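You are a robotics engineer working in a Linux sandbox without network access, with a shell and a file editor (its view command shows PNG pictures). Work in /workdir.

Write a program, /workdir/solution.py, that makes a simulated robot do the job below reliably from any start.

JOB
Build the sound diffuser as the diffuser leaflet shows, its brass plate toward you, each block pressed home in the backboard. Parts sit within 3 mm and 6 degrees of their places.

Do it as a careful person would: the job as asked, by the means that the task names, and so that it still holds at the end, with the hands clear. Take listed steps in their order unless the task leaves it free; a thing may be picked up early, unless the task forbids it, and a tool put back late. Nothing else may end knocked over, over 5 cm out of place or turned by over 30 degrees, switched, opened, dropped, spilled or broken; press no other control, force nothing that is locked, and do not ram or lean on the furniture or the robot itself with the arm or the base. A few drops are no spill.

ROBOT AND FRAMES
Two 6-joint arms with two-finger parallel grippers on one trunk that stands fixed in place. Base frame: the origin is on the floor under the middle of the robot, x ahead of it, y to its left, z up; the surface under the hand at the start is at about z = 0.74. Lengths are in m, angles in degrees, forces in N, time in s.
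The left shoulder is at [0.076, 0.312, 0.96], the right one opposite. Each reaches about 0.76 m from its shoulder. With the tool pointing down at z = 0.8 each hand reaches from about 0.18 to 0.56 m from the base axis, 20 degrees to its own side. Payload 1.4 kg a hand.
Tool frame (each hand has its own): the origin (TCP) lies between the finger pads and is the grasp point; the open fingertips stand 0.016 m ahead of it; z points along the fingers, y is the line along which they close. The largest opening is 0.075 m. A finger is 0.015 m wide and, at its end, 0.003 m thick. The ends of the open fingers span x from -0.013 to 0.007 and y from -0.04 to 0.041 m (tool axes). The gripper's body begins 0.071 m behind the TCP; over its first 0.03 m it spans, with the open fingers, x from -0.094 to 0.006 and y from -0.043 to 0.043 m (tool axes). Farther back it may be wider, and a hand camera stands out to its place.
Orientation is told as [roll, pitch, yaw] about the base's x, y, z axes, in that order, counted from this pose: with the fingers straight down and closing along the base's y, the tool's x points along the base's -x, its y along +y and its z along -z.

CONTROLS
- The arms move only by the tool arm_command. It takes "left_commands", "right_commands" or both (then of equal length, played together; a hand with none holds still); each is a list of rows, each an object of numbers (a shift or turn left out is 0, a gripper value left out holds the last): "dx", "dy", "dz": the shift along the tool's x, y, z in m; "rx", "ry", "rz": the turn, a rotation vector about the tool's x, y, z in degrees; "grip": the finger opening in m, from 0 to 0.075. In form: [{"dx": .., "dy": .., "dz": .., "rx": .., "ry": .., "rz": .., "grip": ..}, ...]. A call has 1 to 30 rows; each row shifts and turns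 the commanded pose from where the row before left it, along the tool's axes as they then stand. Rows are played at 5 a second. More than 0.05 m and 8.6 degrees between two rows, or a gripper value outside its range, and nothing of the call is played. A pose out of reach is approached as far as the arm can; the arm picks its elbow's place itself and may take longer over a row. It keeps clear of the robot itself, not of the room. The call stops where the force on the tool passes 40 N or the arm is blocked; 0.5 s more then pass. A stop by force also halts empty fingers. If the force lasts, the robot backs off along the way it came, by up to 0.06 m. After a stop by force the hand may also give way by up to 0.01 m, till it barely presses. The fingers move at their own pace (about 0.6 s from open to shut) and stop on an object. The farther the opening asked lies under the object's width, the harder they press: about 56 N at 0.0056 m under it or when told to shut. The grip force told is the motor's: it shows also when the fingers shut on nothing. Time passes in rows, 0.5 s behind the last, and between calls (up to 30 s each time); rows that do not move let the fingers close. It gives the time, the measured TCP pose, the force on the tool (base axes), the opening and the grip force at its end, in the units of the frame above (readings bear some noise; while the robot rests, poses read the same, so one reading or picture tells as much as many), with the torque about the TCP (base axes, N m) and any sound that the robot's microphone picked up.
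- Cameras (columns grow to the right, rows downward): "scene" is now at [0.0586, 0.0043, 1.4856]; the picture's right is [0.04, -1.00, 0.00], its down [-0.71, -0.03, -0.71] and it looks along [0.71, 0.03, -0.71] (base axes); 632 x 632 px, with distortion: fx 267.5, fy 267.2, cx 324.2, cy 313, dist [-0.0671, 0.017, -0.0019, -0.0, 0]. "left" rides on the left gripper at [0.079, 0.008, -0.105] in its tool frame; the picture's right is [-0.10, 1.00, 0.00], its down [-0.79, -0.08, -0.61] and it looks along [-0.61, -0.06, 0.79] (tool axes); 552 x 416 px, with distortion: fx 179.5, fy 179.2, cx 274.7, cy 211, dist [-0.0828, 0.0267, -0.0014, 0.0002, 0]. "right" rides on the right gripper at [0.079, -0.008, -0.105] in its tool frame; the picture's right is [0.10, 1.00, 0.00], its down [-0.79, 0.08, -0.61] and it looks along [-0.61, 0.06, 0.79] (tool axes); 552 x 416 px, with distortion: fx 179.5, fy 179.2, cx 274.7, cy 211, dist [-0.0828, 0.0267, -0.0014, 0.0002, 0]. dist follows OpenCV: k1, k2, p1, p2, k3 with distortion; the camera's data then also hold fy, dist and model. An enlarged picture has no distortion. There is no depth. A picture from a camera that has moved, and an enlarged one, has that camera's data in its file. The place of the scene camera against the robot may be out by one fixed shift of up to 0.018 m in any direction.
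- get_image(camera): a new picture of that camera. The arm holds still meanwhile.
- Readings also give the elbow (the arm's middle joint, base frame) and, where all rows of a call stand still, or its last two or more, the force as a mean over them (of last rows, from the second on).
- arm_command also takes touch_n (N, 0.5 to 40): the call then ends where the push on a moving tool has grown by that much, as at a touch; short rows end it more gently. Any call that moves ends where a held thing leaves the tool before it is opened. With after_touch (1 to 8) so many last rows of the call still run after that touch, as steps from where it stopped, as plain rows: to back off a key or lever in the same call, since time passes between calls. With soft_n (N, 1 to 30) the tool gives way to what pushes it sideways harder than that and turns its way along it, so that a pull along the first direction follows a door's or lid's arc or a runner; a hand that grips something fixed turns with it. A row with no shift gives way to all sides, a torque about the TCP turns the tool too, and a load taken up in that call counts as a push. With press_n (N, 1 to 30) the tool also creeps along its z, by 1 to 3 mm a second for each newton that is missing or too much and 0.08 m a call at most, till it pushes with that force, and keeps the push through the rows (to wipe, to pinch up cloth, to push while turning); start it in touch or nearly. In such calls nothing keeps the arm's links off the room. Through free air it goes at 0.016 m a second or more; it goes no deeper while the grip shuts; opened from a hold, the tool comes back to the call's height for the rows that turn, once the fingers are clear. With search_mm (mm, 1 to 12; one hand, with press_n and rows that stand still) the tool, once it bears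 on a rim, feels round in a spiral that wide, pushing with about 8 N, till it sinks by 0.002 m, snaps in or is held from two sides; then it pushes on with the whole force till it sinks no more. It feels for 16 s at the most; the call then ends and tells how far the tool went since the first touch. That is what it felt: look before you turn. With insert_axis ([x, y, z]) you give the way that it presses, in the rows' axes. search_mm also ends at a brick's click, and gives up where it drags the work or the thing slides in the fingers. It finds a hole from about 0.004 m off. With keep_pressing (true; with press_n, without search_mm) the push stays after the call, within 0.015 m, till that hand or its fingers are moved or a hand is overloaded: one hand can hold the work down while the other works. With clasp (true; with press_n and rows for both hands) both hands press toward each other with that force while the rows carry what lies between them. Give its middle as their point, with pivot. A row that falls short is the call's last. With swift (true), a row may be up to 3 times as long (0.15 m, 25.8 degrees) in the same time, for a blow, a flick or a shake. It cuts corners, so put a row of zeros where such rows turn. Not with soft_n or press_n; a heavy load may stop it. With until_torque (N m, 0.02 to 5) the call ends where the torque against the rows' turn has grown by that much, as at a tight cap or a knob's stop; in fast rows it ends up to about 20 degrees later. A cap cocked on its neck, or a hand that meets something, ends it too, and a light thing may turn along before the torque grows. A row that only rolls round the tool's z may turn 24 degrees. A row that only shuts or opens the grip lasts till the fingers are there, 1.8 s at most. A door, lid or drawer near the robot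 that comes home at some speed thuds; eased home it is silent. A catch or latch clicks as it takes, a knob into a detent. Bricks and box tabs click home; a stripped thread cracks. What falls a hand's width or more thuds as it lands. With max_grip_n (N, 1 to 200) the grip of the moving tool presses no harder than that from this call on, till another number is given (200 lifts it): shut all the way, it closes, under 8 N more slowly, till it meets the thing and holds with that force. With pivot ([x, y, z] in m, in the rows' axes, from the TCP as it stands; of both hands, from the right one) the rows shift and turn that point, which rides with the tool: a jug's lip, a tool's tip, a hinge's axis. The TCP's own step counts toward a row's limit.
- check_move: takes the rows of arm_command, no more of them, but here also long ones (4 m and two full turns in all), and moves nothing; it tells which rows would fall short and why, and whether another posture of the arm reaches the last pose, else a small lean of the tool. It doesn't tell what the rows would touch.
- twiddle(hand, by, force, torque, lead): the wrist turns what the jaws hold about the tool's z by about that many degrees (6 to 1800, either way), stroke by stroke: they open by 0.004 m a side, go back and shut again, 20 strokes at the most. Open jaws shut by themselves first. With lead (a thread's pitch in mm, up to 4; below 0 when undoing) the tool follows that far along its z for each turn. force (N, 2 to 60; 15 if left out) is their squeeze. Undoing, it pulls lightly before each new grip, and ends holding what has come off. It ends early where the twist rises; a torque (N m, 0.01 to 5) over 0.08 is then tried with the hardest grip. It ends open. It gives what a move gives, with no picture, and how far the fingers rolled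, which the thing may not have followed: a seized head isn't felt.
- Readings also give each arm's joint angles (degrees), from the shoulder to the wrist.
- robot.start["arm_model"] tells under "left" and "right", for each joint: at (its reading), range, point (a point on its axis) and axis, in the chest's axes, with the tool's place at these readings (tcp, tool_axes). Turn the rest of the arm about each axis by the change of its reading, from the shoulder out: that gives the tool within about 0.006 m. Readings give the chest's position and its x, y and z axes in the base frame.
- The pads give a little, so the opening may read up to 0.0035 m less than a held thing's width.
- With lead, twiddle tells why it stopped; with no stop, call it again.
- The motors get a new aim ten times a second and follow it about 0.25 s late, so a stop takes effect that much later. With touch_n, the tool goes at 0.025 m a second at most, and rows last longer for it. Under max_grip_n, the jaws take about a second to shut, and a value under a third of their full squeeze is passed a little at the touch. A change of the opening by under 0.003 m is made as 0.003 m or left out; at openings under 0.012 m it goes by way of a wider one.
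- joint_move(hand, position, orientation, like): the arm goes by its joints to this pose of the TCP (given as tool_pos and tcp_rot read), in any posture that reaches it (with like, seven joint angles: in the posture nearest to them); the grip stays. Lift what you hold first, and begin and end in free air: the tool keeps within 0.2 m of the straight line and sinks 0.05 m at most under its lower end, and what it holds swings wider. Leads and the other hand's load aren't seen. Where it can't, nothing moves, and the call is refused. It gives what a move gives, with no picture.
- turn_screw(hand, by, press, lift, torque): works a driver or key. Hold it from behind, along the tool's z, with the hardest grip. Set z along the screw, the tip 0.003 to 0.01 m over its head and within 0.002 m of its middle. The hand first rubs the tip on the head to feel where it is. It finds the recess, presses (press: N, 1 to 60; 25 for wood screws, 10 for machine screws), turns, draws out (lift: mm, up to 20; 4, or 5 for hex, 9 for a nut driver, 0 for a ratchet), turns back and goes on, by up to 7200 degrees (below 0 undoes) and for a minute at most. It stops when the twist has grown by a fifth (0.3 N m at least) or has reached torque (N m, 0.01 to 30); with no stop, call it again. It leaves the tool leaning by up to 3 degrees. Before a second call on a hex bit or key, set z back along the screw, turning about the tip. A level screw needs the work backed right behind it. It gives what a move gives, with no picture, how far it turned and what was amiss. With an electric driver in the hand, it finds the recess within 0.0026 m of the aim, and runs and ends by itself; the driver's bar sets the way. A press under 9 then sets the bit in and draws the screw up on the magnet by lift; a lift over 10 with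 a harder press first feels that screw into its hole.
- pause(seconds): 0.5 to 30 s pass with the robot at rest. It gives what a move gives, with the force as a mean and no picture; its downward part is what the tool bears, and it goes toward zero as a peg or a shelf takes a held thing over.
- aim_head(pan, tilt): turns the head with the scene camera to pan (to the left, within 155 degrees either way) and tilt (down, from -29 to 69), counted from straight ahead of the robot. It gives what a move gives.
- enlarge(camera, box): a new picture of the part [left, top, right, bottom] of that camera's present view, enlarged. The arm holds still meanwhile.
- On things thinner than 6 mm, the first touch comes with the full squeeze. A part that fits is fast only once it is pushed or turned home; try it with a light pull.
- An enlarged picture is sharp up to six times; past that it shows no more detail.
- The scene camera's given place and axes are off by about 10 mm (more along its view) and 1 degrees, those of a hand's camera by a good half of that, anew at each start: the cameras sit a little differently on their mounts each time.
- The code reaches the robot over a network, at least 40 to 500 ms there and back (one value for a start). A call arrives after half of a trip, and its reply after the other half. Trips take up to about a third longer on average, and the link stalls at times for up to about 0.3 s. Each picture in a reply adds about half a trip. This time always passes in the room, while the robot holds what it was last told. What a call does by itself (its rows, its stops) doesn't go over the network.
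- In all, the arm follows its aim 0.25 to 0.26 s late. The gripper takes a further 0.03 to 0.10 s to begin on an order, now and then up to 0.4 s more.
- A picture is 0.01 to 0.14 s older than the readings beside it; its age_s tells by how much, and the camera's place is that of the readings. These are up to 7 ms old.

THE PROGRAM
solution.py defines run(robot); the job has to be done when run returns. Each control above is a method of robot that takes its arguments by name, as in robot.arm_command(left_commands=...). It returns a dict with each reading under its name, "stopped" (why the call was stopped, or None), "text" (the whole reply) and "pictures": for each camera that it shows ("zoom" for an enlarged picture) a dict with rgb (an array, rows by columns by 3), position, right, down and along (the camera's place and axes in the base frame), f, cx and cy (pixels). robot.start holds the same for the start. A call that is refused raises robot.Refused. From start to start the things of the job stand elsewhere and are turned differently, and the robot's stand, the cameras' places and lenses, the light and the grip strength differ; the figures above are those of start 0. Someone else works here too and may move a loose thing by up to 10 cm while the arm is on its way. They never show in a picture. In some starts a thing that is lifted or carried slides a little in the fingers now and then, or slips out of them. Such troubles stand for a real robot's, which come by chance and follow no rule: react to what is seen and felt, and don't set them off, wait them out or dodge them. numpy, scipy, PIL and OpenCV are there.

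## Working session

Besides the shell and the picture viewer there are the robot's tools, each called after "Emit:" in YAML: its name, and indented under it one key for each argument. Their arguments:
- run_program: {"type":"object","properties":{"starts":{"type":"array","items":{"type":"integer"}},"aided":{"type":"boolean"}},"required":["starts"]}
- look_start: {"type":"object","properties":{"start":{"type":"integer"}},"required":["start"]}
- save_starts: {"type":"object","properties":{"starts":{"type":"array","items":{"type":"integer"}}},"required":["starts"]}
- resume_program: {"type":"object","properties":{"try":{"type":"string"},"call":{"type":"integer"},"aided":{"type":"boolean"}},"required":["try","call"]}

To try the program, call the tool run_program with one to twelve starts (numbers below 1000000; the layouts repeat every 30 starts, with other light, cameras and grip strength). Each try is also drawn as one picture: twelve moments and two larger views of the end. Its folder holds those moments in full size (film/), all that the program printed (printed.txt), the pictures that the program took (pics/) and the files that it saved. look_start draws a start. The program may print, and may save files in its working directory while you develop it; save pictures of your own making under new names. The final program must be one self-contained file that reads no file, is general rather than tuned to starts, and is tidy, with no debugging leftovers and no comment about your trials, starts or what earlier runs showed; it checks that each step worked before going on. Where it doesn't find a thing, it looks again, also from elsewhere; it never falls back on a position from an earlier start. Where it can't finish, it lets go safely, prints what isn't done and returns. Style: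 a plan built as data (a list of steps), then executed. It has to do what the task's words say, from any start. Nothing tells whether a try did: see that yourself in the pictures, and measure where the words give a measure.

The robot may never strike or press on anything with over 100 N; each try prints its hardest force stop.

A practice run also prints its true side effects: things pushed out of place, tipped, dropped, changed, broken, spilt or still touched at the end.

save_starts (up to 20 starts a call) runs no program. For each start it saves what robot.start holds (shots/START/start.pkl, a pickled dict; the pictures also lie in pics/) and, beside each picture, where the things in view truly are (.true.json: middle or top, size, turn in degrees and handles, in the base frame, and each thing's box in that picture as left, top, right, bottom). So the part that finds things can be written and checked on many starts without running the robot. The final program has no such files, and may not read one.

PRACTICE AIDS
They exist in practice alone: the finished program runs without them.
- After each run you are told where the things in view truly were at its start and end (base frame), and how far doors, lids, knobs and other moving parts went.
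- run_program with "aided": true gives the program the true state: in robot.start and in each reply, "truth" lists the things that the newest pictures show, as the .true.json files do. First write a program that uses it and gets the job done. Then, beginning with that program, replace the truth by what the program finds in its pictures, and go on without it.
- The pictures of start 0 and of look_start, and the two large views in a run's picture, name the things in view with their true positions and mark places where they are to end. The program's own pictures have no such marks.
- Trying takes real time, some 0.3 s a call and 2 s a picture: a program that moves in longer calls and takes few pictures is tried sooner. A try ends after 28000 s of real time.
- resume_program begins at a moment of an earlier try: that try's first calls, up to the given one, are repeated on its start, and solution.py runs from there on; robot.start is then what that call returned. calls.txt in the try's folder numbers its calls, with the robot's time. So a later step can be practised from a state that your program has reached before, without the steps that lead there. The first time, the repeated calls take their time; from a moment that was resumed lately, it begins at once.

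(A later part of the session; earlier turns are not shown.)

View /workdir/runs/013_start3/film.png

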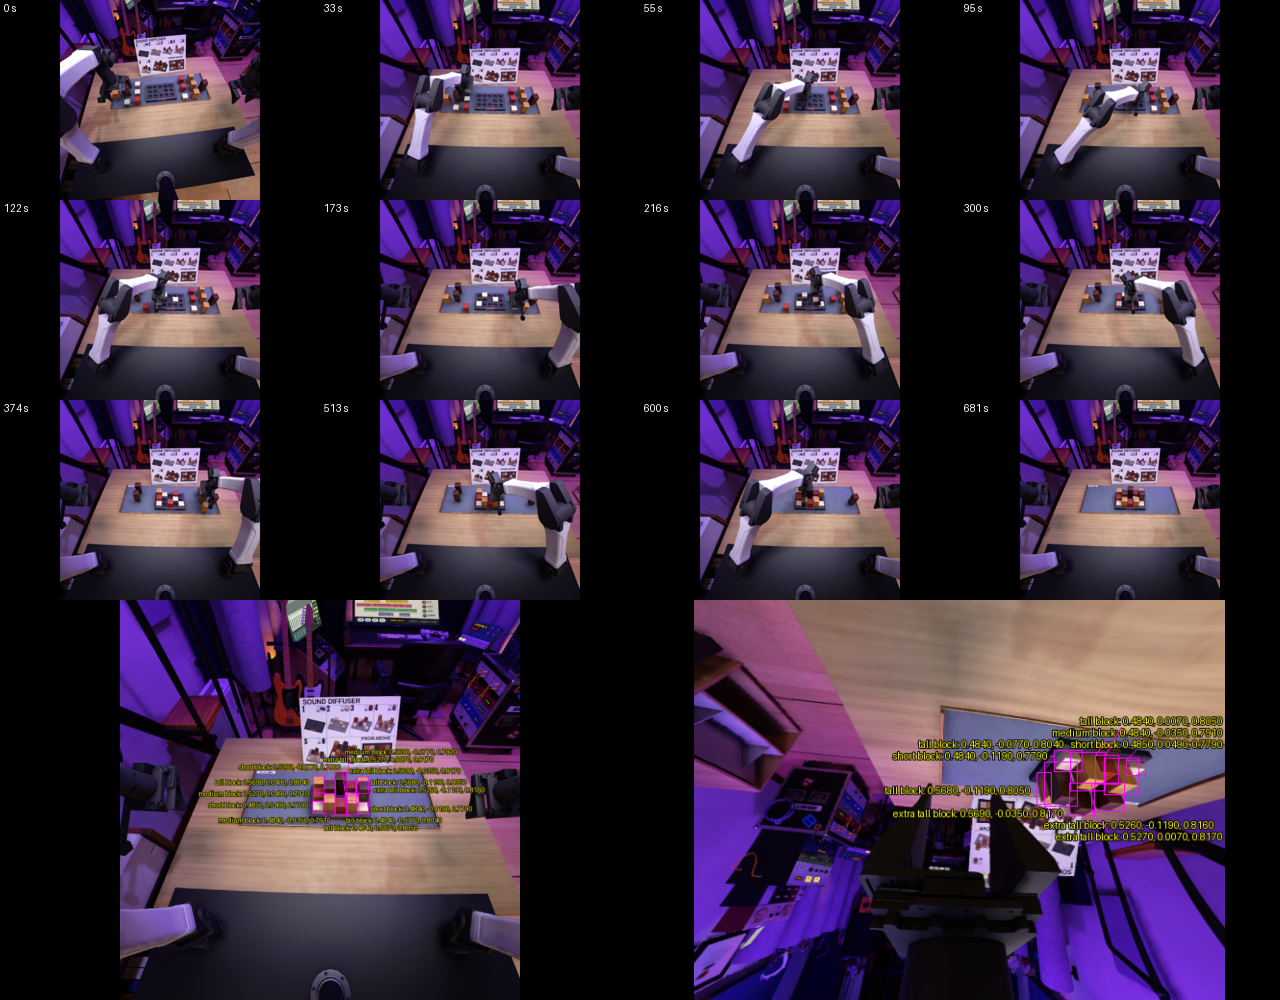

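```bash
cd /workdir/runs/013_start3; wc log.txt; head -120 log.txt | cut -c1-230
```

```text
  654 15835 79847 log.txt
[   1    2.2]   move left 3 to [ 300.  400. 1000.] miss [0.1 0.5 4.9] F [1.4 0.1 1.5] gap 0.0749 
[   2    4.1]   move right 1 to [ 300. -400. 1000.] miss [-0.4 -0.2  5.2] F [ 1.4 -1.2  1.7] gap 0.0749 
[   7    5.4] survey 4.0s board [503.5 -59.5 772. ] -0.9 [('s', 517, 121, 2), ('s', 597, 120, -2), ('s', 438, 197, -2), ('t', 430, -314, -6), ('s', 431, -239, -1), ('e', 517, 195, 4), ('m', 437, 123, 9), ('m', 590, -241, -8), ('e'
[   7    5.4] calibrate
[   8   12.5]   move left 2 to [256. 220. 897.] miss [-0.4  4.3 -4.5] F [0.5 0.  0.3] gap 0.0749 
[  10   13.6]   move left 1 to [255.6 224.3 897. ] miss [ 0.2 -0.1 -0.7] F [-0.1  0.4 -1.3] gap 0.0749 
[  11   15.5]   move left 2 to [356.  110.5 927. ] miss [ 1.2 -0.1 -0.7] F [-1.4  1.9 -0.4] gap 0.0749 
[  12   15.5]   look left 0.9s sup 0.87 n 288 err [-15.6 -14.9   1. ] [-1.9  3.3  2.1] low [] 
[  13   19.5]   move left 4 to [ 300.  400. 1000.] miss [ 0.4  0.6 -1.3] F [-1.2 -0.8 -1.3] gap 0.0749 
[  13   19.5] calibrate
[  14   21.6]   move right 2 to [ 256. -220.  897.] miss [ 0.  -2.4 -3.6] F [ 0.2 -0.6  0.8] gap 0.0749 
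[  16   23.5]   move right 2 to [ 356.  -229.5  927. ] miss [1.  1.4 0. ] F [-1.9 -0.8 -0.8] gap 0.0749 
[  17   23.5]   look right 0.9s sup 0.90 n 301 err [-21.4 -19.9   3.3] [-0.8 -2.1 -2.7] low [] 
[  18   26.5]   move right 2 to [ 300. -400. 1000.] miss [-0.6  0.1  4.8] F [ 0.   1.1 -1.8] gap 0.0749 
[  18   26.5] choose ('short', (0, 1)) 0.2s left [596.5 119.6 762. ] yaw -3 tilt 35
[  18   26.5] pick
[  19   30.2]   move left 5 to [591.5 119.8 897. ] miss [ 0.3 -1.7  3.8] F [-3.2  2.8  0. ] gap 0.0521 
[  20   30.2]   look left 0.3s sup 0.85 n 191 err [-15.  -18.1  -6.9] [-3.3  3.6 -0. ] low [('extra tall', 17, 0.37)] 
[  21   32.7]   move left 1 to [591.6 119.9 813. ] miss [-1.9  0.1  1. ] F [ 1.4 -1.3  0.8] gap 0.0521 
[  22   32.7]   look left 0.4s sup 0.87 n 239 err [-15.4 -18.8  -6.9] [-3.1  2.9  0.4] low [] 
[  23   34.7]   move left 1 to [592.1 119.6 785. ] miss [-2.4 -0.2 -1.6] F [-0.9  0.7  1.1] gap 0.0521 
[  24   36.3]   grip 0.0 0.0389 58.8 F [-0.5  0.2  1.6]
[  24   36.3] lower
[  25   37.8]   move left 1 to [590.1 119.3 848.5] miss [ 4.6 -1.3  0.7] F [-1.3  0.7 -0.7] gap 0.0396 held off [53.7 94.7 55.8] rot [-0.3 -1.2 -4.4] tcp-in-block [-6.9 -0.4 21.5]
[  26   40.2]   move left 2 to [539.2 -18.5 825.5] miss [-2.2 -1.8 -0.2] F [-2.4  2.3 -0.2] gap 0.0389 held off [-2.3 -1.9 31.7] rot [-0.2  0.3 -0.5] tcp-in-block [-6.9 -0.4 21.5]
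[  27   40.2]     load 41 0.9
[  27   40.2]   look left 0.3s sup 0.95 n 196 err [-16.7 -15.   -8.3] [-2.2  3.   0.3] low [] held off [-4.   1.  28.9] rot [ 0.4  1.  -0.5] tcp-in-block [-6.9  0.1 22.4]
[  28   42.1]   move left 1 to [537.4 -17.9 811.4] miss [ 0.9 -0.4  0.8] F [-0.4 -0.4  0.5] gap 0.0389 held off [-0.8 -0.5 17.9] rot [-0.4 -0.3  0.3] tcp-in-block [-6.9  0.1 22.4]
[  29   42.1]     load 41 0.85
[  29   42.1]   look left 0.3s sup 0.94 n 201 err [-16.1 -14.3  -8.6] [-2.2  3.   0.2] low [] held off [ 0.3 -0.  17.3] rot [-0.8 -0.6  0.3] tcp-in-block [-7.4  0.1 22.7]
[  30   44.0]   move left 1 to [537.  -17.9 798.7] miss [1.5 0.5 0.6] F [-2.6  2.5  0.3] gap 0.0389 held off [-0.3  0.5  4.6] rot [-0.2 -0.2  0.2] tcp-in-block [-7.4  0.1 22.7]
[  31   44.0]     load 41 0.89
[  31   44.0]   look left 0.3s sup 0.95 n 211 err [-16.3 -14.5  -8.7] [-2.3  3.   0.3] low [] held off [-1.4  0.3  4.9] rot [-0.   0.6  0.2] tcp-in-block [-6.6  0.2 22.2]
[  31   44.0] press
[  32   46.5]   move left 1 to [538.3 -17.6 788.3] miss [ 0.1 -0.4  7.5] F [-2.2  0.9  3.2] gap 0.0389 held off [-1.3 -0.1  1.5] rot [-0.   0.6  0.1] tcp-in-block [-6.6  0.2 22.2]
[  33   48.0]   move left 1 to [538.3 -17.6 783.3] miss [ 0.5 -0.1 12.1] F [-2.2  0.3  7.4] gap 0.0389 held off [-0.8  0.2  1.1] rot [0.1 0.4 0.2] tcp-in-block [-6.6  0.2 22.2]
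[  34   49.5]   move left 1 to [538.3 -17.6 778.3] miss [ 0.7  0.1 16.9] F [-2.6  0.8  9.4] gap 0.0389 held off [-0.6  0.4  0.9] rot [-0.   0.4  0.1] tcp-in-block [-6.6  0.2 22.2]
[  35   50.9]   move left 1 to [538.3 -17.6 773.3] miss [ 0.2 -0.7 21.4] F [-3.6  1.1  9.9] gap 0.0389 held off [-1.1 -0.4  0.4] rot [0.1 0.4 0.2] tcp-in-block [-6.6  0.2 22.2]
[  36   52.4]   move left 1 to [538.3 -17.6 768.3] miss [ 1.7  1.5 25.9] F [-5.1  1.1 13.2] gap 0.0389 held off [ 0.4  1.9 -0.1] rot [-0.   0.3  0.4] tcp-in-block [-6.6  0.2 22.2]
[  37   53.9]   move left 1 to [538.3 -17.6 763.3] miss [ 0.4 -0.9 30.6] F [-5.6  2.2 13.5] gap 0.0389 held off [-0.8 -0.5 -0.3] rot [0.2 0.1 0.3] tcp-in-block [-6.6  0.2 22.2]
[  38   55.3]   move left 1 to [538.3 -17.6 758.3] miss [ 1.8  1.2 35.1] F [-6.   1.7 13.9] gap 0.0389 held off [ 0.6  1.7 -0.8] rot [ 0.2 -0.   0.5] tcp-in-block [-6.6  0.2 22.2]
[  40   58.0]   grip 0.052 0.0521 0.1 F [ 0.4 -0.3  1. ]
[  40   58.0] PRINT No snap was heard short (0, 1)
[  40   58.0] choose ('short', (1, 3)) 0.2s left [517.  120.9 762. ] yaw 1 tilt 40
[  40   58.0] pick
[  41   59.9]   move left 1 to [540.3 -16.2 897. ] miss [ 5.4 -2.2 -0.1] F [ 0.1 -0.4 -1.1] gap 0.0521 
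[  42   61.8]   move left 2 to [512.  120.8 897. ] miss [0.2 1.1 1.3] F [ 2.5 -1.9  0.1] gap 0.0521 
[  43   61.8]   look left 0.3s sup 0.85 n 309 err [-16.1 -21.4  -9.5] [-2.7  3.  -0.3] low [] 
[  44   64.4]   move left 1 to [511.2 119.9 813. ] miss [-0.  -3.   0.4] F [ 0.6 -0.4  1.6] gap 0.0521 
[  45   64.4]   look left 0.3s sup 0.82 n 337 err [-16.3 -20.6  -7.2] [-2.9  2.7 -0.2] low [] 
[  46   66.6]   move left 1 to [511.4 120.3 785. ] miss [-1.2 -1.  -0.8] F [-0.1  0.2  0.6] gap 0.0521 
[  47   68.1]   grip 0.0 0.0389 59.3 F [-0.8 -0.3  2.7]
[  47   68.1] lower
[  48   69.6]   move left 1 to [512.  119.7 832.8] miss [-0.1  0.2  1.2] F [-0.1 -0.7 -1.3] gap 0.0389 held off [10.  96.3 39.3] rot [-0.1 -0.2  1.6] tcp-in-block [-4.5 -0.7 22.8]
[  49   72.8]   move left 4 to [ 498.3 -102.1  826.8] miss [-3.3  0.6  1.2] F [-1.5  3.4 -0.5] gap 0.0389 held off [-3.5  0.5 33.1] rot [ 0.   0.6 -0.1] tcp-in-block [-4.5 -0.7 22.8]
[  50   72.8]     load 43 0.89
[  50   72.8]   look left 0.3s sup 0.84 n 316 err [-15.8 -12.8 -10.5] [-1.6  3.3  0.1] low [] held off [-4.   1.9 32.3] rot [ 0.7  0.9 -0.2] tcp-in-block [-3.6  0.3 21.5]
[  51   74.9]   move left 1 to [ 497.4 -101.1  810.5] miss [ 0.2 -0.3 -1.3] F [1.1 0.  0.8] gap 0.0389 held off [-1.6 -0.3 15.7] rot [-0.   0.  -0.2] tcp-in-block [-3.6  0.3 21.5]
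[  52   74.9]     load 43 0.83
[  52   74.9]   look left 0.3s sup 0.79 n 344 err [-15.7 -12.5 -10.8] [-1.6  3.3 -0. ] low [] held off [-1.7 -0.1 15.5] rot [ 0.1  0.1 -0.4] tcp-in-block [-3.4  0.4 21.3]
[  53   77.1]   move left 1 to [ 497.6 -101.1  797.3] miss [ 1.3 -0.1  6. ] F [-1.  -0.6  4. ] gap 0.0389 held off [-0.4 -0.  10. ] rot [ 0.  -0.3 -0. ] tcp-in-block [-3.4  0.4 21.3]
[  54   77.1]     load 44 0.86
[  54   77.1]   look left 0.3s sup 0.76 n 343 err [-16.3 -12.7 -10.3] [-1.6  3.2 -0.1] low [] held off [-1.1 -0.2 10.5] rot [ 0.  -0.2 -0.2] tcp-in-block [-3.3  0.3 21.4]
[  55   79.7]   move left 1 to [ 498.3 -101.3  819.9] miss [-1.1  1.9 -4.5] F [-0.3  0.5 -1.2] gap 0.0389 held off [-2.5  2.  22. ] rot [ 0.9  0.5 -0.1] tcp-in-block [-3.3  0.3 21.4]
[  56   81.0]   move left 1 to [ 497.7 -101.1  810.4] miss [ 0.   0.2 -0.5] F [ 3.6 -3.4 -0.8] gap 0.0389 held off [-1.8  0.2 16.5] rot [-0.1 -0.  -0.1] tcp-in-block [-3.3  0.3 21.4]
[  57   81.0]     load 43 0.85
[  57   81.0]   look left 0.3s sup 0.79 n 339 err [-17.5 -13.1 -12.7] [-1.5  3.4 -0.1] low [] held off [-2.9 -0.3 14. ] rot [-0.   0.3 -0.2] tcp-in-block [-3.5  0.4 21.5]
[  58   84.5]   move left 1 to [ 497.5 -101.   797.5] miss [ 0.7 -0.1  4.8] F [-1.6  0.9  2.9] gap 0.0389 held off [-0.9 -0.2  8.8] rot [-0.2 -0.4  0.3] tcp-in-block [-3.5  0.4 21.5]
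[  59   84.5]     load 43 0.78
[  59   84.5]   look left 0.3s sup 0.76 n 337 err [-16.6 -13.3 -10.2] [-1.6  3.2 -0.2] low [] held off [-0.1 -0.5 11.9] rot [-0.4 -1.8  0.3] tcp-in-block [-3.   0.4 21. ]
[  60   87.2]   move left 1 to [ 499.1 -101.4  820.8] miss [-0.5  0.8 -1.7] F [ 0.3 -0.3 -1.7] gap 0.0389 held off [-0.6  0.4 26.2] rot [-0.2 -1.7  0.3] tcp-in-block [-3.   0.4 21. ]
[  61   89.2]   move left 1 to [ 498. -101.  810.] miss [-1.1 -0.2 -2.1] F [-3.1  3.1 -0.2] gap 0.0389 held off [-3.1 -0.1 14.8] rot [ 0.2  0.3 -0.3] tcp-in-block [-3.   0.4 21. ]
[  62   89.2]     load 43 0.86
[  62   89.2]   look left 0.3s sup 0.80 n 340 err [-18.3 -14.9 -10.5] [-1.5  3.3 -0.3] low [] held off [-4.8 -1.7 14.1] rot [ 0.3  1.5 -0.4] tcp-in-block [-3.3  0.4 21.4]
[  63   91.5]   move left 1 to [ 497.7 -101.1  797.4] miss [ 1.1 -0.2  0.4] F [ 2.3 -2.6  0. ] gap 0.0389 held off [-0.6 -0.2  4.4] rot [-0.  -0.   0.1] tcp-in-block [-3.3  0.4 21.4]
[  64   91.5]     load 43 0.85
[  64   91.5]   look left 0.3s sup 0.73 n 362 err [-17.9 -14.8 -12.6] [-1.6  3.4 -0. ] low [] held off [-0.6 -0.1  2.3] rot [-0.1  0.5  0.2] tcp-in-block [-3.2  0.4 21.4]
[  64   91.5] press
[  65   94.9]   move left 1 to [ 499.2 -101.1  787.4] miss [-1.1  0.3  6.1] F [-2.5  1.1  4.4] gap 0.0389 held off [-1.7  0.2  0.1] rot [-0.2  0.3 -0. ] tcp-in-block [-3.2  0.4 21.4]
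[  66   96.6]   move left 1 to [ 499.2 -101.1  782.4] miss [-0.3  0.  10.9] F [-6.7  4.7  4.9] gap 0.0389 held off [-0.9 -0.  -0.1] rot [0.1 0.5 0.1] tcp-in-block [-3.2  0.4 21.4]
[  67   98.5]   move left 1 to [ 499.2 -101.1  777.4] miss [-0.7 -0.3 14.9] F [-3.5  0.7  9.2] gap 0.0389 held off [-1.3 -0.3 -1.1] rot [0.1 0.5 0.2] tcp-in-block [-3.2  0.4 21.4]
[  68   99.9]   move left 1 to [ 499.2 -101.1  772.4] miss [-0.8 -0.6 19.4] F [-4.6  1.4 11.3] gap 0.0389 held off [-1.4 -0.6 -1.6] rot [ 0.   0.4 -0. ] tcp-in-block [-3.2  0.4 21.4]
[  69  101.2]   move left 1 to [ 499.2 -101.1  767.4] miss [-0.6 -0.6 24.4] F [-4.8  2.2 11. ] gap 0.0389 held off [-1.2 -0.6 -1.6] rot [0.1 0.3 0. ] tcp-in-block [-3.2  0.4 21.4]
[  70  102.6]   move left 1 to [ 499.2 -101.1  762.4] miss [-0.6 -0.9 29.1] F [-6.4  2.1 15.1] gap 0.0389 held off [-1.1 -0.9 -1.9] rot [ 0.2  0.1 -0.2] tcp-in-block [-3.2  0.4 21.4]
[  71  103.9]   move left 1 to [ 499.2 -101.1  757.4] miss [-0.6 -0.9 33.8] F [-6.9  2.4 14.6] gap 0.0389 held off [-1.1 -0.8 -2.2] rot [ 0.3  0.1 -0.3] tcp-in-block [-3.2  0.4 21.4]
[  73  106.8]   grip 0.052 0.0521 0.1 F [-1.2  1.   0.5]
[  73  106.8] PRINT No snap was heard short (1, 3)
[  73  106.8] choose ('short', (2, 0)) 0.1s left [436.4 196.  762. ] yaw -3 tilt 20
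[  73  106.8] pick
[  74  108.8]   move left 1 to [ 498.8 -102.1  897. ] miss [ 6.5 -6.3 13.8] F [-0.1  0.9 -0.5] gap 0.0521 
[  75  111.6]   move left 4 to [431.5 196.3 897. ] miss [-0.1  2.8  3.7] F [ 2.4 -1.5 -0.3] gap 0.0521 
[  76  111.6]   look left 0.3s sup 0.87 n 310 err [-17.1 -20.6  -3.3] [-3.2  2.8  1.2] low [] 
[  77  114.2]   move left 1 to [431.4 197.4 813. ] miss [ 0.8 -1.4 -0.8] F [-0.4  0.5  0.4] gap 0.0521 
[  78  114.2]   look left 0.3s sup 0.84 n 266 err [-16.4 -19.9  -2.6] [-3.2  2.7  1.4] low [] 
[  79  116.2]   move left 1 to [431.9 196.8 785. ] miss [ 1.9 -0.5  0.6] F [ 0.  -0.1  0.8] gap 0.0521 
[  80  117.8]   grip 0.0 0.0389 59.1 F [-0.2  0.2  3.1]
[  80  117.8] lower
[  81  118.8]   move left 1 to [434.4 196.6 800.1] miss [-1.2  0.9 -3.8] F [-0.2  0.2 -0.8] gap 0.0389 held off [-30.1 171.8   0.8] rot [ 0.   0.2 -2.8] tcp-in-block [-2.5  0.  23.5]
[  82  121.9]   move left 6 to [460.4  25.2 827.5] miss [-0.2  1.   1.2] F [-2.1  1.4 -0.1] gap 0.0389 held off [-0.2  1.  33.2] rot [ 0.1 -0.1 -0. ] tcp-in-block [-2.5  0.  23.5]
[  83  121.9]     load 43 0.95
[  83  121.9]   look left 0.3s sup 0.81 n 394 err [-17.8 -14.   -4.1] [-2.2  3.3  1.5] low [] held off [-2.9  2.3 38.5] rot [0.2 1.5 1.3] tcp-in-block [-1.6  0.2 23.1]
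[  84  123.9]   move left 1 to [459.4  25.4 812.1] miss [ 2.   1.8 -1.1] F [ 0.8 -0.3 -0.1] gap 0.0389 held off [ 0.2  1.8 15.9] rot [0.  0.  0.2] tcp-in-block [-1.6  0.2 23.1]
[  85  123.9]     load 43 0.94
[  85  123.9]   look left 0.3s sup 0.81 n 354 err [-17.8 -13.4  -4.4] [-2.3  3.4  1.4] low [] held off [-0.1  2.4 15.7] rot [-0.1  0.1  0. ] tcp-in-block [-1.5  0.2 23. ]
[  86  126.1]   move left 1 to [459.6  25.4 799. ] miss [1.2 0.2 6.5] F [-1.4  0.5  3.4] gap 0.0389 held off [-0.5  0.2 10.5] rot [-0.  -0.2 -0. ] tcp-in-block [-1.5  0.2 23. ]
[  87  126.1]     load 44 0.92
[  87  126.1]   look left 0.3s sup 0.78 n 342 err [-17.6 -13.3  -4.1] [-2.1  3.4  1.4] low [] held off [-0.4  0.4 11.1] rot [ 0.2 -0.5 -0.1] tcp-in-block [-1.2  0.2 22.7]
[  88  128.8]   move left 1 to [461.   25.7 821.8] miss [-0.2  0.5 -2.4] F [-0.8  0.9 -1.5] gap 0.0389 held off [-0.8  1.  24.7] rot [ 0.4 -0.1  0.1] tcp-in-block [-1.2  0.2 22.7]
[  89  130.8]   move left 1 to [459.8  25.4 811.7] miss [ 0.2 -0.7  0.7] F [-0.3  0.8  0.1] gap 0.0389 held off [-1.5 -0.8 17.7] rot [-0.2 -0.2 -0.1] tcp-in-block [-1.2  0.2 22.7]
[  90  130.8]     load 44 0.95
[  90  130.8]   look left 0.3s sup 0.80 n 362 err [-17.9 -13.5  -4. ] [-2.3  3.3  1.2] low [] held off [-1.9 -1.1 17.8] rot [-0.4 -0.3 -0.2] tcp-in-block [-1.2  0.2 22.7]
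[  91  133.1]   move left 1 to [459.9  25.4 798.7] miss [1.5 0.8 7.1] F [-1.1  0.3  4.8] gap 0.0389 held off [-0.1  0.9 11.2] rot [ 0.1 -0.6  0.1] tcp-in-block [-1.2  0.2 22.7]
[  92  133.1]     load 44 0.92
[  92  133.1]   look left 0.3s sup 0.79 n 341 err [-18.3 -14.4  -4. ] [-2.1  3.4  1.2] low [] held off [-0.5  0.  11.1] rot [ 0.2 -0.5  0. ] tcp-in-block [-1.2  0.2 22.7]
[  93  135.7]   move left 1 to [461.   25.3 821.8] miss [1.1 0.6 0.1] F [-0.4  0.1 -2. ] gap 0.0389 held off [ 0.7  0.6 27.2] rot [ 0.2 -0.7  0.2] tcp-in-block [-1.2  0.2 22.7]
[  94  137.7]   move left 1 to [459.8  25.4 811.7] miss [-0.1 -0.3 -0.8] F [-0.7  0.4  0.8] gap 0.0389 held off [-1.8 -0.3 16.2] rot [-0.  -0.2  0. ] tcp-in-block [-1.2  0.2 22.7]
[  95  137.7]     load 44 0.93
[  95  137.7]   look left 0.3s sup 0.79 n 359 err [-18.6 -14.5  -4.5] [-2.2  3.4  1.1] low [] held off [-2.1 -0.4 16. ] rot [-0.1 -0.6 -0.1] tcp-in-block [-1.   0.2 22.5]
[  96  139.7]   move left 1 to [460.   25.4 798.5] miss [0.1 0.  6.6] F [-2.4  3.3  4.8] gap 0.0389 held off [-1.5  0.  10.6] rot [-0.  -0.5 -0.1] tcp-in-block [-1.   0.2 22.5]
[  97  139.7]     load 44 0.93
```

```bash
cd /workdir/runs/013_start3; ls -la --time-style=full-iso . | head; ls -la --time-style=full-iso pics | sed -n '5p;$p'; grep -n -A12 "\] press" log.txt | grep -v "look\|load\|choose\|pick\|lower" | awk '/press/{p=1} p{print} /grip/{p=0}' | sed 's/ gap.*held//; s/move //; s/tcp-in-block//; s/^[0-9]*[-:]//' | cut -c1-170 | sed -n 19,200p
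```

```text
total 1920
drwxr-xr-x  4 agent agent    4096 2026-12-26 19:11:18.949159660 +0000 .
drwxr-xr-x 20 agent agent    4096 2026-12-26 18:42:20.181096110 +0000 ..
-rw-r--r--  1 agent agent   11156 1970-01-01 00:00:00.000000000 +0000 calls.txt
drwxr-xr-x  2 agent agent    4096 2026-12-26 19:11:18.909159659 +0000 film
-rw-r--r--  1 agent agent 1299765 1970-01-01 00:00:00.000000000 +0000 film.png
-rw-r--r--  1 agent agent   79847 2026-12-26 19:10:26.437157741 +0000 log.txt
-rw-r--r--  1 agent agent  463015 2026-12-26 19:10:26.445157741 +0000 looks.pkl
drwxr-xr-x  2 agent agent   12288 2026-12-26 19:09:26.590734328 +0000 pics
-rw-r--r--  1 agent agent     249 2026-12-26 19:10:26.437157741 +0000 printed.txt
-rw-r--r-- 1 agent agent 359297 1970-01-01 00:00:00.000000000 +0000 000_left.png
-rw-r--r-- 1 agent agent 344347 1970-01-01 00:00:00.000000000 +0000 534_zoom.png
[ 102  146.4] press
[ 103  148.6]   left 1 to [460.4  25.2 788.2] miss [ 0.2 -0.1  8.4] F [-0.2  0.4  4. ] off [-1.2 -0.1  2.4] rot [ 0.6 -0.5  0.2]  [-0.9  0.2 22.2]
[ 104  150.1]   left 1 to [460.4  25.2 783.2] miss [ 0.2 -0.2 13. ] F [-0.9  0.9  6.9] off [-1.2 -0.1  2. ] rot [ 0.7 -0.5  0.2]  [-0.9  0.2 22.2]
[ 105  151.5]   left 1 to [460.4  25.2 778.2] miss [ 0.2 -0.2 17.4] F [-2.1  1.2 11.2] off [-1.2 -0.1  1.4] rot [ 0.7 -0.6  0.2]  [-0.9  0.2 22.2]
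[ 106  153.0]   left 1 to [460.4  25.2 773.2] miss [ 0.2 -0.4 21.9] F [-2.4  1.5 12.5] off [-1.2 -0.4  0.9] rot [ 0.6 -0.6  0.2]  [-0.9  0.2 22.2]
[ 107  154.2]   left 1 to [460.4  25.2 768.2] miss [ 0.1 -0.6 26.4] F [-3.   1.7 14.2] off [-1.3 -0.6  0.4] rot [ 0.6 -0.6  0.2]  [-0.9  0.2 22.2]
[ 108  155.5]    !! arm_command ['heard: snap'] None
[ 108  155.5]   left 1 to [460.4  25.2 763.2] miss [ 0.8  0.1 30.4] F [-3.3  2.1 17.1] off [-0.5  0.1 -0.6] rot [ 0.6 -0.7  0.1]  [-0.9  0.2 22.2]
[ 110  158.2]   grip 0.052 0.0521 0.0 F [0.7 0.  0.7]
[ 127  180.7] press
[ 128  182.9]   right 1 to [ 455.1 -142.7  787.8] miss [0.3 0.3 8.9] F [-1.2 -1.2  5.1] off [-1.5  0.4  2.9] rot [0.  0.6 0.1]  [-3.5  0.  21.7]
[ 129  184.4]   right 1 to [ 455.1 -142.7  782.8] miss [ 0.5  0.2 13.5] F [-2.  -1.2  9.6] off [-1.2  0.3  2.5] rot [0.  0.5 0.1]  [-3.5  0.  21.7]
[ 130  185.6]   right 1 to [ 455.1 -142.7  777.8] miss [ 0.8 -0.3 18. ] F [-3.5 -1.1 12.9] off [-0.9 -0.2  2. ] rot [ 0.   0.5 -0. ]  [-3.5  0.  21.7]
[ 131  187.1]   right 1 to [ 455.1 -142.7  772.8] miss [ 0.5  0.4 22.8] F [-3.9 -1.9 14.9] off [-1.2  0.5  1.8] rot [0.  0.5 0.1]  [-3.5  0.  21.7]
[ 132  188.6]   right 1 to [ 455.1 -142.7  767.8] miss [ 1.1 -0.5 27.7] F [-5.5 -1.3 16.7] off [-0.6 -0.5  1.7] rot [-0.1  0.4 -0.1]  [-3.5  0.  21.7]
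[ 133  190.0]    !! arm_command ['heard: snap'] None
[ 133  190.0]   right 1 to [ 455.1 -142.7  762.8] miss [ 1.1 -0.4 31.3] F [-6.  -3.2 18.8] off [-0.6 -0.3  0.3] rot [0.  0.3 0.1]  [-3.5  0.  21.7]
[ 135  192.7]   grip 0.052 0.0521 0.1 F [0.2 0.2 1.2]
[ 154  216.4] press
[ 155  218.6]   right 1 to [ 539.5 -102.3  812.2] miss [-0.1  0.7  8.2] F [-1.4  0.   4.6] off [-0.4  0.7  2.2] rot [ 0.2 -0.5  0.1]  [-4.6 -0.  46.2]
[ 156  220.0]   right 1 to [ 539.5 -102.3  807.2] miss [ 0.9 -1.3 12.6] F [-2.1 -0.2  7.7] off [ 0.6 -1.3  1.6] rot [ 0.2 -0.5 -0.1]  [-4.6 -0.  46.2]
[ 157  221.5]   right 1 to [ 539.5 -102.3  802.2] miss [ 0.1  1.2 17.4] F [-2.5 -0.4 11.4] off [-0.1  1.2  1.5] rot [ 0.3 -0.7  0.1]  [-4.6 -0.  46.2]
[ 158  222.9]   right 1 to [ 539.5 -102.3  797.2] miss [ 1. -1. 22.] F [-3.4 -0.7 12.5] off [ 0.9 -0.9  1.1] rot [ 0.3 -0.7 -0.1]  [-4.6 -0.  46.2]
[ 159  224.4]   right 1 to [ 539.5 -102.3  792.2] miss [-0.1  1.3 26.7] F [-4.2 -0.7 14.3] off [-0.2  1.3  0.8] rot [ 0.2 -0.8  0.1]  [-4.6 -0.  46.2]
[ 160  225.8]   right 1 to [ 539.5 -102.3  787.2] miss [ 1.1 -0.8 31.6] F [-4.9 -1.8 13.9] off [ 1.  -0.7  0.7] rot [ 0.3 -0.8 -0.1]  [-4.6 -0.  46.2]
[ 161  227.3]   right 1 to [ 539.5 -102.3  782.2] miss [-0.1  1.2 36.3] F [-5.2 -1.4 17.1] off [-0.1  1.2  0.4] rot [ 0.3 -0.9  0.1]  [-4.6 -0.  46.2]
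[ 163  230.0]   grip 0.052 0.0523 0.0 F [0.7 0.5 0.6]
[ 185  261.5] press
[ 186  263.7]   left 1 to [499.3  24.8 813.6] miss [ 0.  -0.3  7. ] F [-0.5 -0.1  4.1] off [-1.2 -0.5  1. ] rot [-0.2 -0.1 -0.1]  [-4.2  0.3 47.6]
[ 187  265.1]   left 1 to [499.3  24.8 808.6] miss [ 1.   1.4 11.3] F [-1.4 -0.1  6.8] off [-0.2  1.2  0.3] rot [-0.2 -0.1  0.1]  [-4.2  0.3 47.6]
[ 188  266.6]   left 1 to [499.3  24.8 803.6] miss [-0.3 -1.1 16.2] F [-2.1  0.5 10.4] off [-1.4 -1.3  0.2] rot [-0.2 -0.2 -0.1]  [-4.2  0.3 47.6]
[ 189  268.1]   left 1 to [499.3  24.8 798.6] miss [ 0.8  0.8 20.5] F [-2.4  0.5 12.5] off [-0.3  0.6 -0.5] rot [-0.3 -0.2  0. ]  [-4.2  0.3 47.6]
[ 190  269.5]   left 1 to [499.3  24.8 793.6] miss [-0.2 -1.4 25.2] F [-3.   0.6 14.7] off [-1.2 -1.7 -0.8] rot [-0.3 -0.3 -0.2]  [-4.2  0.3 47.6]
[ 191  271.0]    !! arm_command ['heard: snap'] None
[ 191  271.0]   left 1 to [499.3  24.8 788.6] miss [ 2.2  0.8 29. ] F [-4.1  1.  16. ] off [ 1.7  0.5 -1.9] rot [-0.3 -1.   0.2]  [-4.2  0.3 47.6]
[ 193  273.8]   grip 0.052 0.0521 0.0 F [-1.   0.9  0.3]
[ 211  299.7] press
[ 212  301.9]   right 1 to [456.1 -58.8 814.7] miss [0.1 0.2 7.8] F [-0.2 -0.6  6.1] off [-0.7  0.5  1.8] rot [ 0.1 -0.2  0.1]  [-4.5 -0.2 48.7]
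[ 213  303.4]   right 1 to [456.1 -58.8 809.7] miss [ 0.6 -0.6 12.2] F [-0.9 -0.5 10.1] off [-0.2 -0.3  1.2] rot [ 0.1 -0.2  0.1]  [-4.5 -0.2 48.7]
[ 214  304.8]   right 1 to [456.1 -58.8 804.7] miss [ 0.   0.4 16.9] F [-1.2 -0.6 12.4] off [-0.6  0.7  0.9] rot [ 0.  -0.4  0.4]  [-4.5 -0.2 48.7]
[ 215  306.3]   right 1 to [456.1 -58.8 799.7] miss [ 1.1 -1.2 21.3] F [-2.  -0.8 14.2] off [ 0.5 -0.9  0.3] rot [ 0.1 -0.4 -0. ]  [-4.5 -0.2 48.7]
[ 216  307.7]   right 1 to [456.1 -58.8 794.7] miss [-0.3  0.5 26.2] F [-2.2 -1.8 14.3] off [-0.9  0.8  0.2] rot [ 0.1 -0.4  0.3]  [-4.5 -0.2 48.7]
[ 217  309.2]   right 1 to [456.1 -58.8 789.7] miss [ 1.2 -1.3 31.1] F [-3.4 -1.4 15.6] off [ 0.7 -1.   0.1] rot [ 0.1 -0.5  0.1]  [-4.5 -0.2 48.7]
[ 218  310.6]    !! arm_command ['heard: snap'] None
[ 218  310.6]   right 1 to [456.1 -58.8 784.7] miss [ 1.1  0.7 34.7] F [-3.3 -2.6 18. ] off [ 0.9  1.  -1.3] rot [ 0.  -0.9  0.2]  [-4.5 -0.2 48.7]
[ 220  313.4]   grip 0.052 0.0521 0.0 F [0.1 0.  0.3]
[ 247  348.8] press
[ 248  350.9]   left 1 to [541.5  25.3 838.9] miss [ 0.4 -0.3  7.1] F [-1.  -0.7  5.2] off [0.3 0.2 1.1] rot [-0.7 -0.6  0.4]  [-4.4  0.2 73. ]
[ 249  352.3]   left 1 to [541.5  25.3 833.9] miss [ 1.4  1.7 11.5] F [-2.   0.   8.7] off [1.2 2.  0.5] rot [-0.8 -0.6  0.5]  [-4.4  0.2 73. ]
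[ 250  353.8]   left 1 to [541.5  25.3 828.9] miss [ 1.  -1.3 16.2] F [-2.6  0.3 11.3] off [ 1.5 -0.9  0.2] rot [-0.7 -1.2  0.2]  [-4.4  0.2 73. ]
[ 251  355.3]   left 1 to [541.5  25.3 823.9] miss [ 2.3  1.3 21. ] F [-3.5  0.4 11.6] off [3.  1.7 0.1] rot [-0.7 -1.3  0.4]  [-4.4  0.2 73. ]
[ 252  356.7]   left 1 to [541.5  25.3 818.9] miss [ 1.2 -1.6 25.4] F [-4.2  1.2 12. ] off [ 2.1 -1.3 -0.5] rot [-0.8 -1.5  0.1]  [-4.4  0.2 73. ]
[ 253  358.2]   left 1 to [541.5  25.3 813.9] miss [ 4.2  0.9 29.7] F [-4.9  1.4 14.2] off [ 6.   1.2 -1.2] rot [-0.8 -2.1  0.5]  [-4.4  0.2 73. ]
[ 254  359.6]    !! arm_command ['heard: snap'] None
[ 254  359.6]   left 1 to [541.5  25.3 808.9] miss [ 2.9 -1.5 34. ] F [-7.6  3.4 14.3] off [ 5.  -1.1 -1.8] rot [-0.7 -2.4  0.2]  [-4.4  0.2 73. ]
[ 256  362.6]   grip 0.052 0.0523 0.1 F [-2.8  1.6  0.3]
[ 307  424.5] press
[ 308  426.6]   right 1 to [ 540.7 -143.7  840.2] miss [-0.2  0.2  7.1] F [-1.2  0.2  5. ] off [-0.2  0.7  1.1] rot [-0.1 -0.5 -0. ]  [-2.8 -0.1 74.2]
[ 309  428.1]   right 1 to [ 540.7 -143.7  835.2] miss [-0.1  0.2 11.7] F [-1.5  0.6  8.4] off [-0.1  0.7  0.7] rot [-0.1 -0.5 -0. ]  [-2.8 -0.1 74.2]
[ 310  429.4]   right 1 to [ 540.7 -143.7  830.2] miss [ 0.1  0.1 16.2] F [-1.9 -0.  11. ] off [0.2 0.6 0.2] rot [-0.1 -0.6 -0. ]  [-2.8 -0.1 74.2]
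[ 311  430.8]   right 1 to [ 540.7 -143.7  825.2] miss [ 1.6  0.3 20.9] F [-2.9 -0.6 12.4] off [ 2.4  0.8 -0.1] rot [-0.1 -1.1 -0. ]  [-2.8 -0.1 74.2]
[ 312  432.3]   right 1 to [ 540.7 -143.7  820.2] miss [ 2.1  0.5 25.5] F [-4.  -1.1 13.8] off [ 3.1  1.3 -0.5] rot [ 0.1 -1.3  0.2]  [-2.8 -0.1 74.2]
[ 313  433.8]   right 1 to [ 540.7 -143.7  815.2] miss [ 3.4  0.8 29.8] F [-4.5 -1.4 15.2] off [ 5.1  1.6 -1.1] rot [ 0.1 -1.8  0.1]  [-2.8 -0.1 74.2]
[ 314  435.2]   right 1 to [ 540.7 -143.7  810.2] miss [ 5.3  0.7 34.2] F [-4.6 -1.2 14.9] off [ 7.8  1.5 -1.7] rot [ 0.1 -2.4 -0. ]  [-2.8 -0.1 74.2]
[ 316  437.9]   grip 0.052 0.0523 0.1 F [-0.6 -0.   0.9]
[ 341  469.2] press
[ 342  471.2]   right 1 to [458.  -16.7 837.9] miss [-0.3  0.3  7.9] F [-1.  -0.6  4.8] off [-0.7  0.7  1.9] rot [ 0.1 -0.1 -0.1]  [-3.7 -0.2 71.9]
[ 343  472.7]   right 1 to [458.  -16.7 832.9] miss [ 0.8 -1.2 12.6] F [-1.3 -0.5  8.1] off [ 0.4 -0.8  1.6] rot [ 0.1 -0.1 -0.3]  [-3.7 -0.2 71.9]
[ 344  474.1]   right 1 to [458.  -16.7 827.9] miss [-0.6  0.8 17.2] F [-2.  -1.3 12.2] off [-0.8  1.   1.2] rot [-0.1 -0.3  0.4]  [-3.7 -0.2 71.9]
[ 345  475.6]   right 1 to [458.  -16.7 822.9] miss [ 1.2 -1.2 21.8] F [-2.5 -1.2 13.6] off [ 1.  -1.   0.8] rot [-0.1 -0.3  0.1]  [-3.7 -0.2 71.9]
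[ 346  477.1]   right 1 to [458.  -16.7 817.9] miss [ 0.1  1.2 26.1] F [-3.  -1.5 15. ] off [0.5 1.4 0.1] rot [-0.1 -0.8  0.4]  [-3.7 -0.2 71.9]
[ 347  478.5]   right 1 to [458.  -16.7 812.9] miss [ 2.4 -0.4 30.7] F [-4.2 -1.7 15.4] off [ 3.5 -0.  -0.2] rot [ 0.  -1.3  0.1]  [-3.7 -0.2 71.9]
[ 348  479.8]   right 1 to [458.  -16.7 807.9] miss [ 2.6 -0.2 35.4] F [-4.8 -2.1 15.8] off [ 3.7  0.2 -0.5] rot [ 0.  -1.3  0.2]  [-3.7 -0.2 71.9]
[ 350  482.5]   grip 0.052 0.0523 0.0 F [-0.6  0.   1. ]
[ 373  513.0] press
[ 374  515.2]   right 1 to [456.9 -99.8 839.2] miss [0.4 0.4 7.9] F [-1.2 -0.7  5.9] off [-0.3  0.9  1.9] rot [-0.3 -0.9  0.1]  [-2.1  0.1 73.2]
[ 375  516.6]   right 1 to [456.9 -99.8 834.2] miss [ 0.8  0.1 12.6] F [-2.2  0.2  9.1] off [0.1 0.6 1.6] rot [-0.3 -0.9  0.2]  [-2.1  0.1 73.2]
[ 376  518.1]   right 1 to [456.9 -99.8 829.2] miss [ 0.8  0.3 17.4] F [-3.3 -0.7 12.7] off [0.2 0.8 1.4] rot [-0.3 -1.   0.3]  [-2.1  0.1 73.2]
[ 377  519.4]   right 1 to [456.9 -99.8 824.2] miss [ 1.5  0.4 22.1] F [-3.6 -0.7 14.7] off [1.2 0.9 1.1] rot [-0.3 -1.2  0.4]  [-2.1  0.1 73.2]
[ 378  520.8]    !! arm_command ['heard: snap'] None
[ 378  520.8]   right 1 to [456.9 -99.8 819.2] miss [ 2.1  0.7 25.8] F [-5.  -1.6 16.2] off [ 2.6  1.4 -0.1] rot [-0.1 -1.9  0.5]  [-2.1  0.1 73.2]
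[ 380  523.3]   grip 0.052 0.0523 0.0 F [-0.  -0.3  0.9]
[ 399  550.0] press
[ 400  552.7]   left 1 to [543.6 -61.7 862.8] miss [0.1 0.8 5.2] F [-1.8  0.2  5.6] off [ 0.2  0.1 -0.8] rot [ 0.7  0.3 -0.6]  [-2.4  0.3 96.8]
[ 401  554.2]   left 1 to [543.6 -61.7 857.8] miss [-0.9 -0.3  9.9] F [-2.6  0.9  5.2] off [-0.8 -1.  -1.1] rot [ 0.7  0.3 -0.7]  [-2.4  0.3 96.8]
[ 402  555.8]   left 1 to [543.6 -61.7 852.8] miss [ 1.9  2.5 14.3] F [-3.1  0.9  7.2] off [ 2.5  1.9 -1.7] rot [ 0.8 -0.  -0.4]  [-2.4  0.3 96.8]
[ 403  557.5]   left 1 to [543.6 -61.7 847.8] miss [-0.1 -1.  19.4] F [-3.4  1.4  7.4] off [ 1.2 -1.6 -1.6] rot [ 0.8 -0.4 -0.6]  [-2.4  0.3 96.8]
[ 404  559.1]   left 1 to [543.6 -61.7 842.8] miss [ 3.9  1.4 23.5] F [-3.9  1.4  8.7] off [ 6.5  0.6 -2.4] rot [ 0.6 -1.2 -0. ]  [-2.4  0.3 96.8]
[ 405  560.8]   left 1 to [543.6 -61.7 837.8] miss [ 3.3 -1.8 28.4] F [-3.9  2.1  9.5] off [ 6.9 -3.  -2.5] rot [ 0.4 -1.8 -0.1]  [-2.4  0.3 96.8]
[ 406  562.5]   left 1 to [543.6 -61.7 832.8] miss [ 6.6  0.7 33. ] F [-5.1  2.2 10.3] off [11.2 -0.5 -2.8] rot [ 0.3 -2.4  0.2]  [-2.4  0.3 96.8]
[ 408  565.2]   grip 0.052 0.0523 0.0 F [-1.5  1.4  0.4]
[ 445  610.3] press
[ 446  612.5]   left 1 to [504.  -17.2 863. ] miss [ 0.2 -0.2  6.9] F [-2.  -0.8  6.2] off [ 0.4 -1.1  0.9] rot [-0.2 -0.5 -0. ]  [ 0.4  0.9 97. ]
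[ 447  613.9]   left 1 to [504.  -17.2 858. ] miss [ 0.2 -0.3 11.4] F [-2.7  0.2  8.2] off [ 0.4 -1.4  0.4] rot [-0.3 -0.5 -0.2]  [ 0.4  0.9 97. ]
[ 448  615.2]   left 1 to [504.  -17.2 853. ] miss [ 0.  -0.3 16. ] F [-2.8 -0.1  8.2] off [ 0.2 -1.4 -0. ] rot [-0.3 -0.5 -0.1]  [ 0.4  0.9 97. ]
[ 449  616.6]   left 1 to [504.  -17.2 848. ] miss [ 2.8 -0.9 20.4] F [-3.1  0.6 11.2] off [ 4.6 -2.  -0.6] rot [-0.3 -1.4 -0.5]  [ 0.4  0.9 97. ]
[ 450  618.1]   left 1 to [504.  -17.2 843. ] miss [ 4.2 -1.5 24.7] F [-3.6  1.2 12.3] off [ 6.8 -2.6 -1.3] rot [-0.3 -1.9 -0.5]  [ 0.4  0.9 97. ]
[ 451  619.5]   left 1 to [504.  -17.2 838. ] miss [ 4.6 -1.3 29.4] F [-4.3  1.2 13.4] off [ 8.1 -2.7 -1.6] rot [-0.6 -2.4 -0.5]  [ 0.4  0.9 97. ]
[ 452  621.0]   left 1 to [504.  -17.2 833. ] miss [ 4.6 -1.2 34.2] F [-5.4  1.4 15.1] off [ 8.4 -2.7 -1.7] rot [-0.6 -2.6 -0.5]  [ 0.4  0.9 97. ]
[ 454  623.7]   grip 0.052 0.0523 0.0 F [-1.7  1.1  0.3]
[ 485  663.7] press
[ 486  665.7]   right 1 to [ 495.3 -142.7  865.4] miss [0.3 0.  5.9] F [-0.4 -0.1  4.8] off [-0.8  0.8 -0. ] rot [-0.1 -0.4  0. ]  [-5.1 -0.2 99.5]
[ 487  667.2]   right 1 to [ 495.3 -142.7  860.4] miss [ 0.3  0.1 10.5] F [-0.7 -0.2 10. ] off [-0.6  0.9 -0.4] rot [-0.1 -0.5  0. ]  [-5.1 -0.2 99.5]
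[ 488  668.5]   right 1 to [ 495.3 -142.7  855.4] miss [ 0.  -0.2 15.1] F [-1.4 -0.3 11.5] off [-0.5  0.5 -0.8] rot [-0.1 -0.7  0. ]  [-5.1 -0.2 99.5]
[ 489  669.9]   right 1 to [ 495.3 -142.7  850.4] miss [ 0.2  0.  19.7] F [-2.2 -0.8 11.8] off [ 0.   0.9 -1.2] rot [-0.  -0.9  0.2]  [-5.1 -0.2 99.5]
[ 490  671.1]   right 1 to [ 495.3 -142.7  845.4] miss [ 3.   0.5 24.4] F [-2.4 -1.  13.2] off [ 4.   1.4 -1.4] rot [-0.  -1.6 -0. ]  [-5.1 -0.2 99.5]
[ 491  672.6]   right 1 to [ 495.3 -142.7  840.4] miss [ 5.7 -0.8 29. ] F [-3.1 -1.2 14.8] off [ 8.   0.2 -1.7] rot [-0.  -2.3 -0.1]  [-5.1 -0.2 99.5]
[ 492  674.1]    !! arm_command ['heard: snap'] None
[ 492  674.1]   right 1 to [ 495.3 -142.7  835.4] miss [ 5.8  1.3 32.8] F [-4.9 -2.7 15.6] off [ 8.7  2.5 -2.8] rot [ 0.1 -2.7  0.1]  [-5.1 -0.2 99.5]
[ 494  676.8]   grip 0.052 0.0523 0.0 F [-0.9 -0.4  0.3]
```

```bash
cd /workdir/runs/013_start3; grep "choose" log.txt | cut -c1-120; grep -c look log.txt
```

```text
[  18   26.5] choose ('short', (0, 1)) 0.2s left [596.5 119.6 762. ] yaw -3 tilt 35
[  40   58.0] choose ('short', (1, 3)) 0.2s left [517.  120.9 762. ] yaw 1 tilt 40
[  73  106.8] choose ('short', (2, 0)) 0.1s left [436.4 196.  762. ] yaw -3 tilt 20
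[ 110  158.2] choose ('short', (2, 4)) 0.1s right [ 430.8 -238.6  762. ] yaw -1 tilt 25
[ 135  192.7] choose ('medium', (0, 3)) 0.2s right [ 588.3 -240.6  762. ] yaw -8 tilt 30
[ 163  230.0] choose ('medium', (1, 0)) 0.2s left [435.4 122.6 762. ] yaw 7 tilt 25
[ 193  273.8] choose ('medium', (2, 2)) 0.1s right [ 508.7 -239.4  762. ] yaw -2 tilt 20
[ 220  313.4] choose ('tall', (0, 0)) 0.3s left [497.8 271.3 762. ] yaw 1 tilt 35
[ 256  362.6] choose ('tall', (0, 4)) 0.2s right [ 507.2 -314.   762. ] yaw -7 tilt 30
[ 316  437.9] choose ('tall', (2, 1)) 0.2s right [ 427.2 -312.8  762. ] yaw -5 tilt 30
[ 350  482.5] choose ('tall', (2, 3)) 0.1s right [ 583.1 -312.9  762. ] yaw -5 tilt 30
[ 380  523.3] choose ('extra tall', (0, 2)) 0.2s left [514.  196.9 762. ] yaw 4 tilt 50
[ 408  565.2] choose ('extra tall', (1, 1)) 0.2s left [591.1 193.7 762. ] yaw 0 tilt 40
[ 454  623.7] choose ('extra tall', (1, 4)) 0.1s right [ 484.8 -389.8  762. ] yaw 6 tilt 25
135
```

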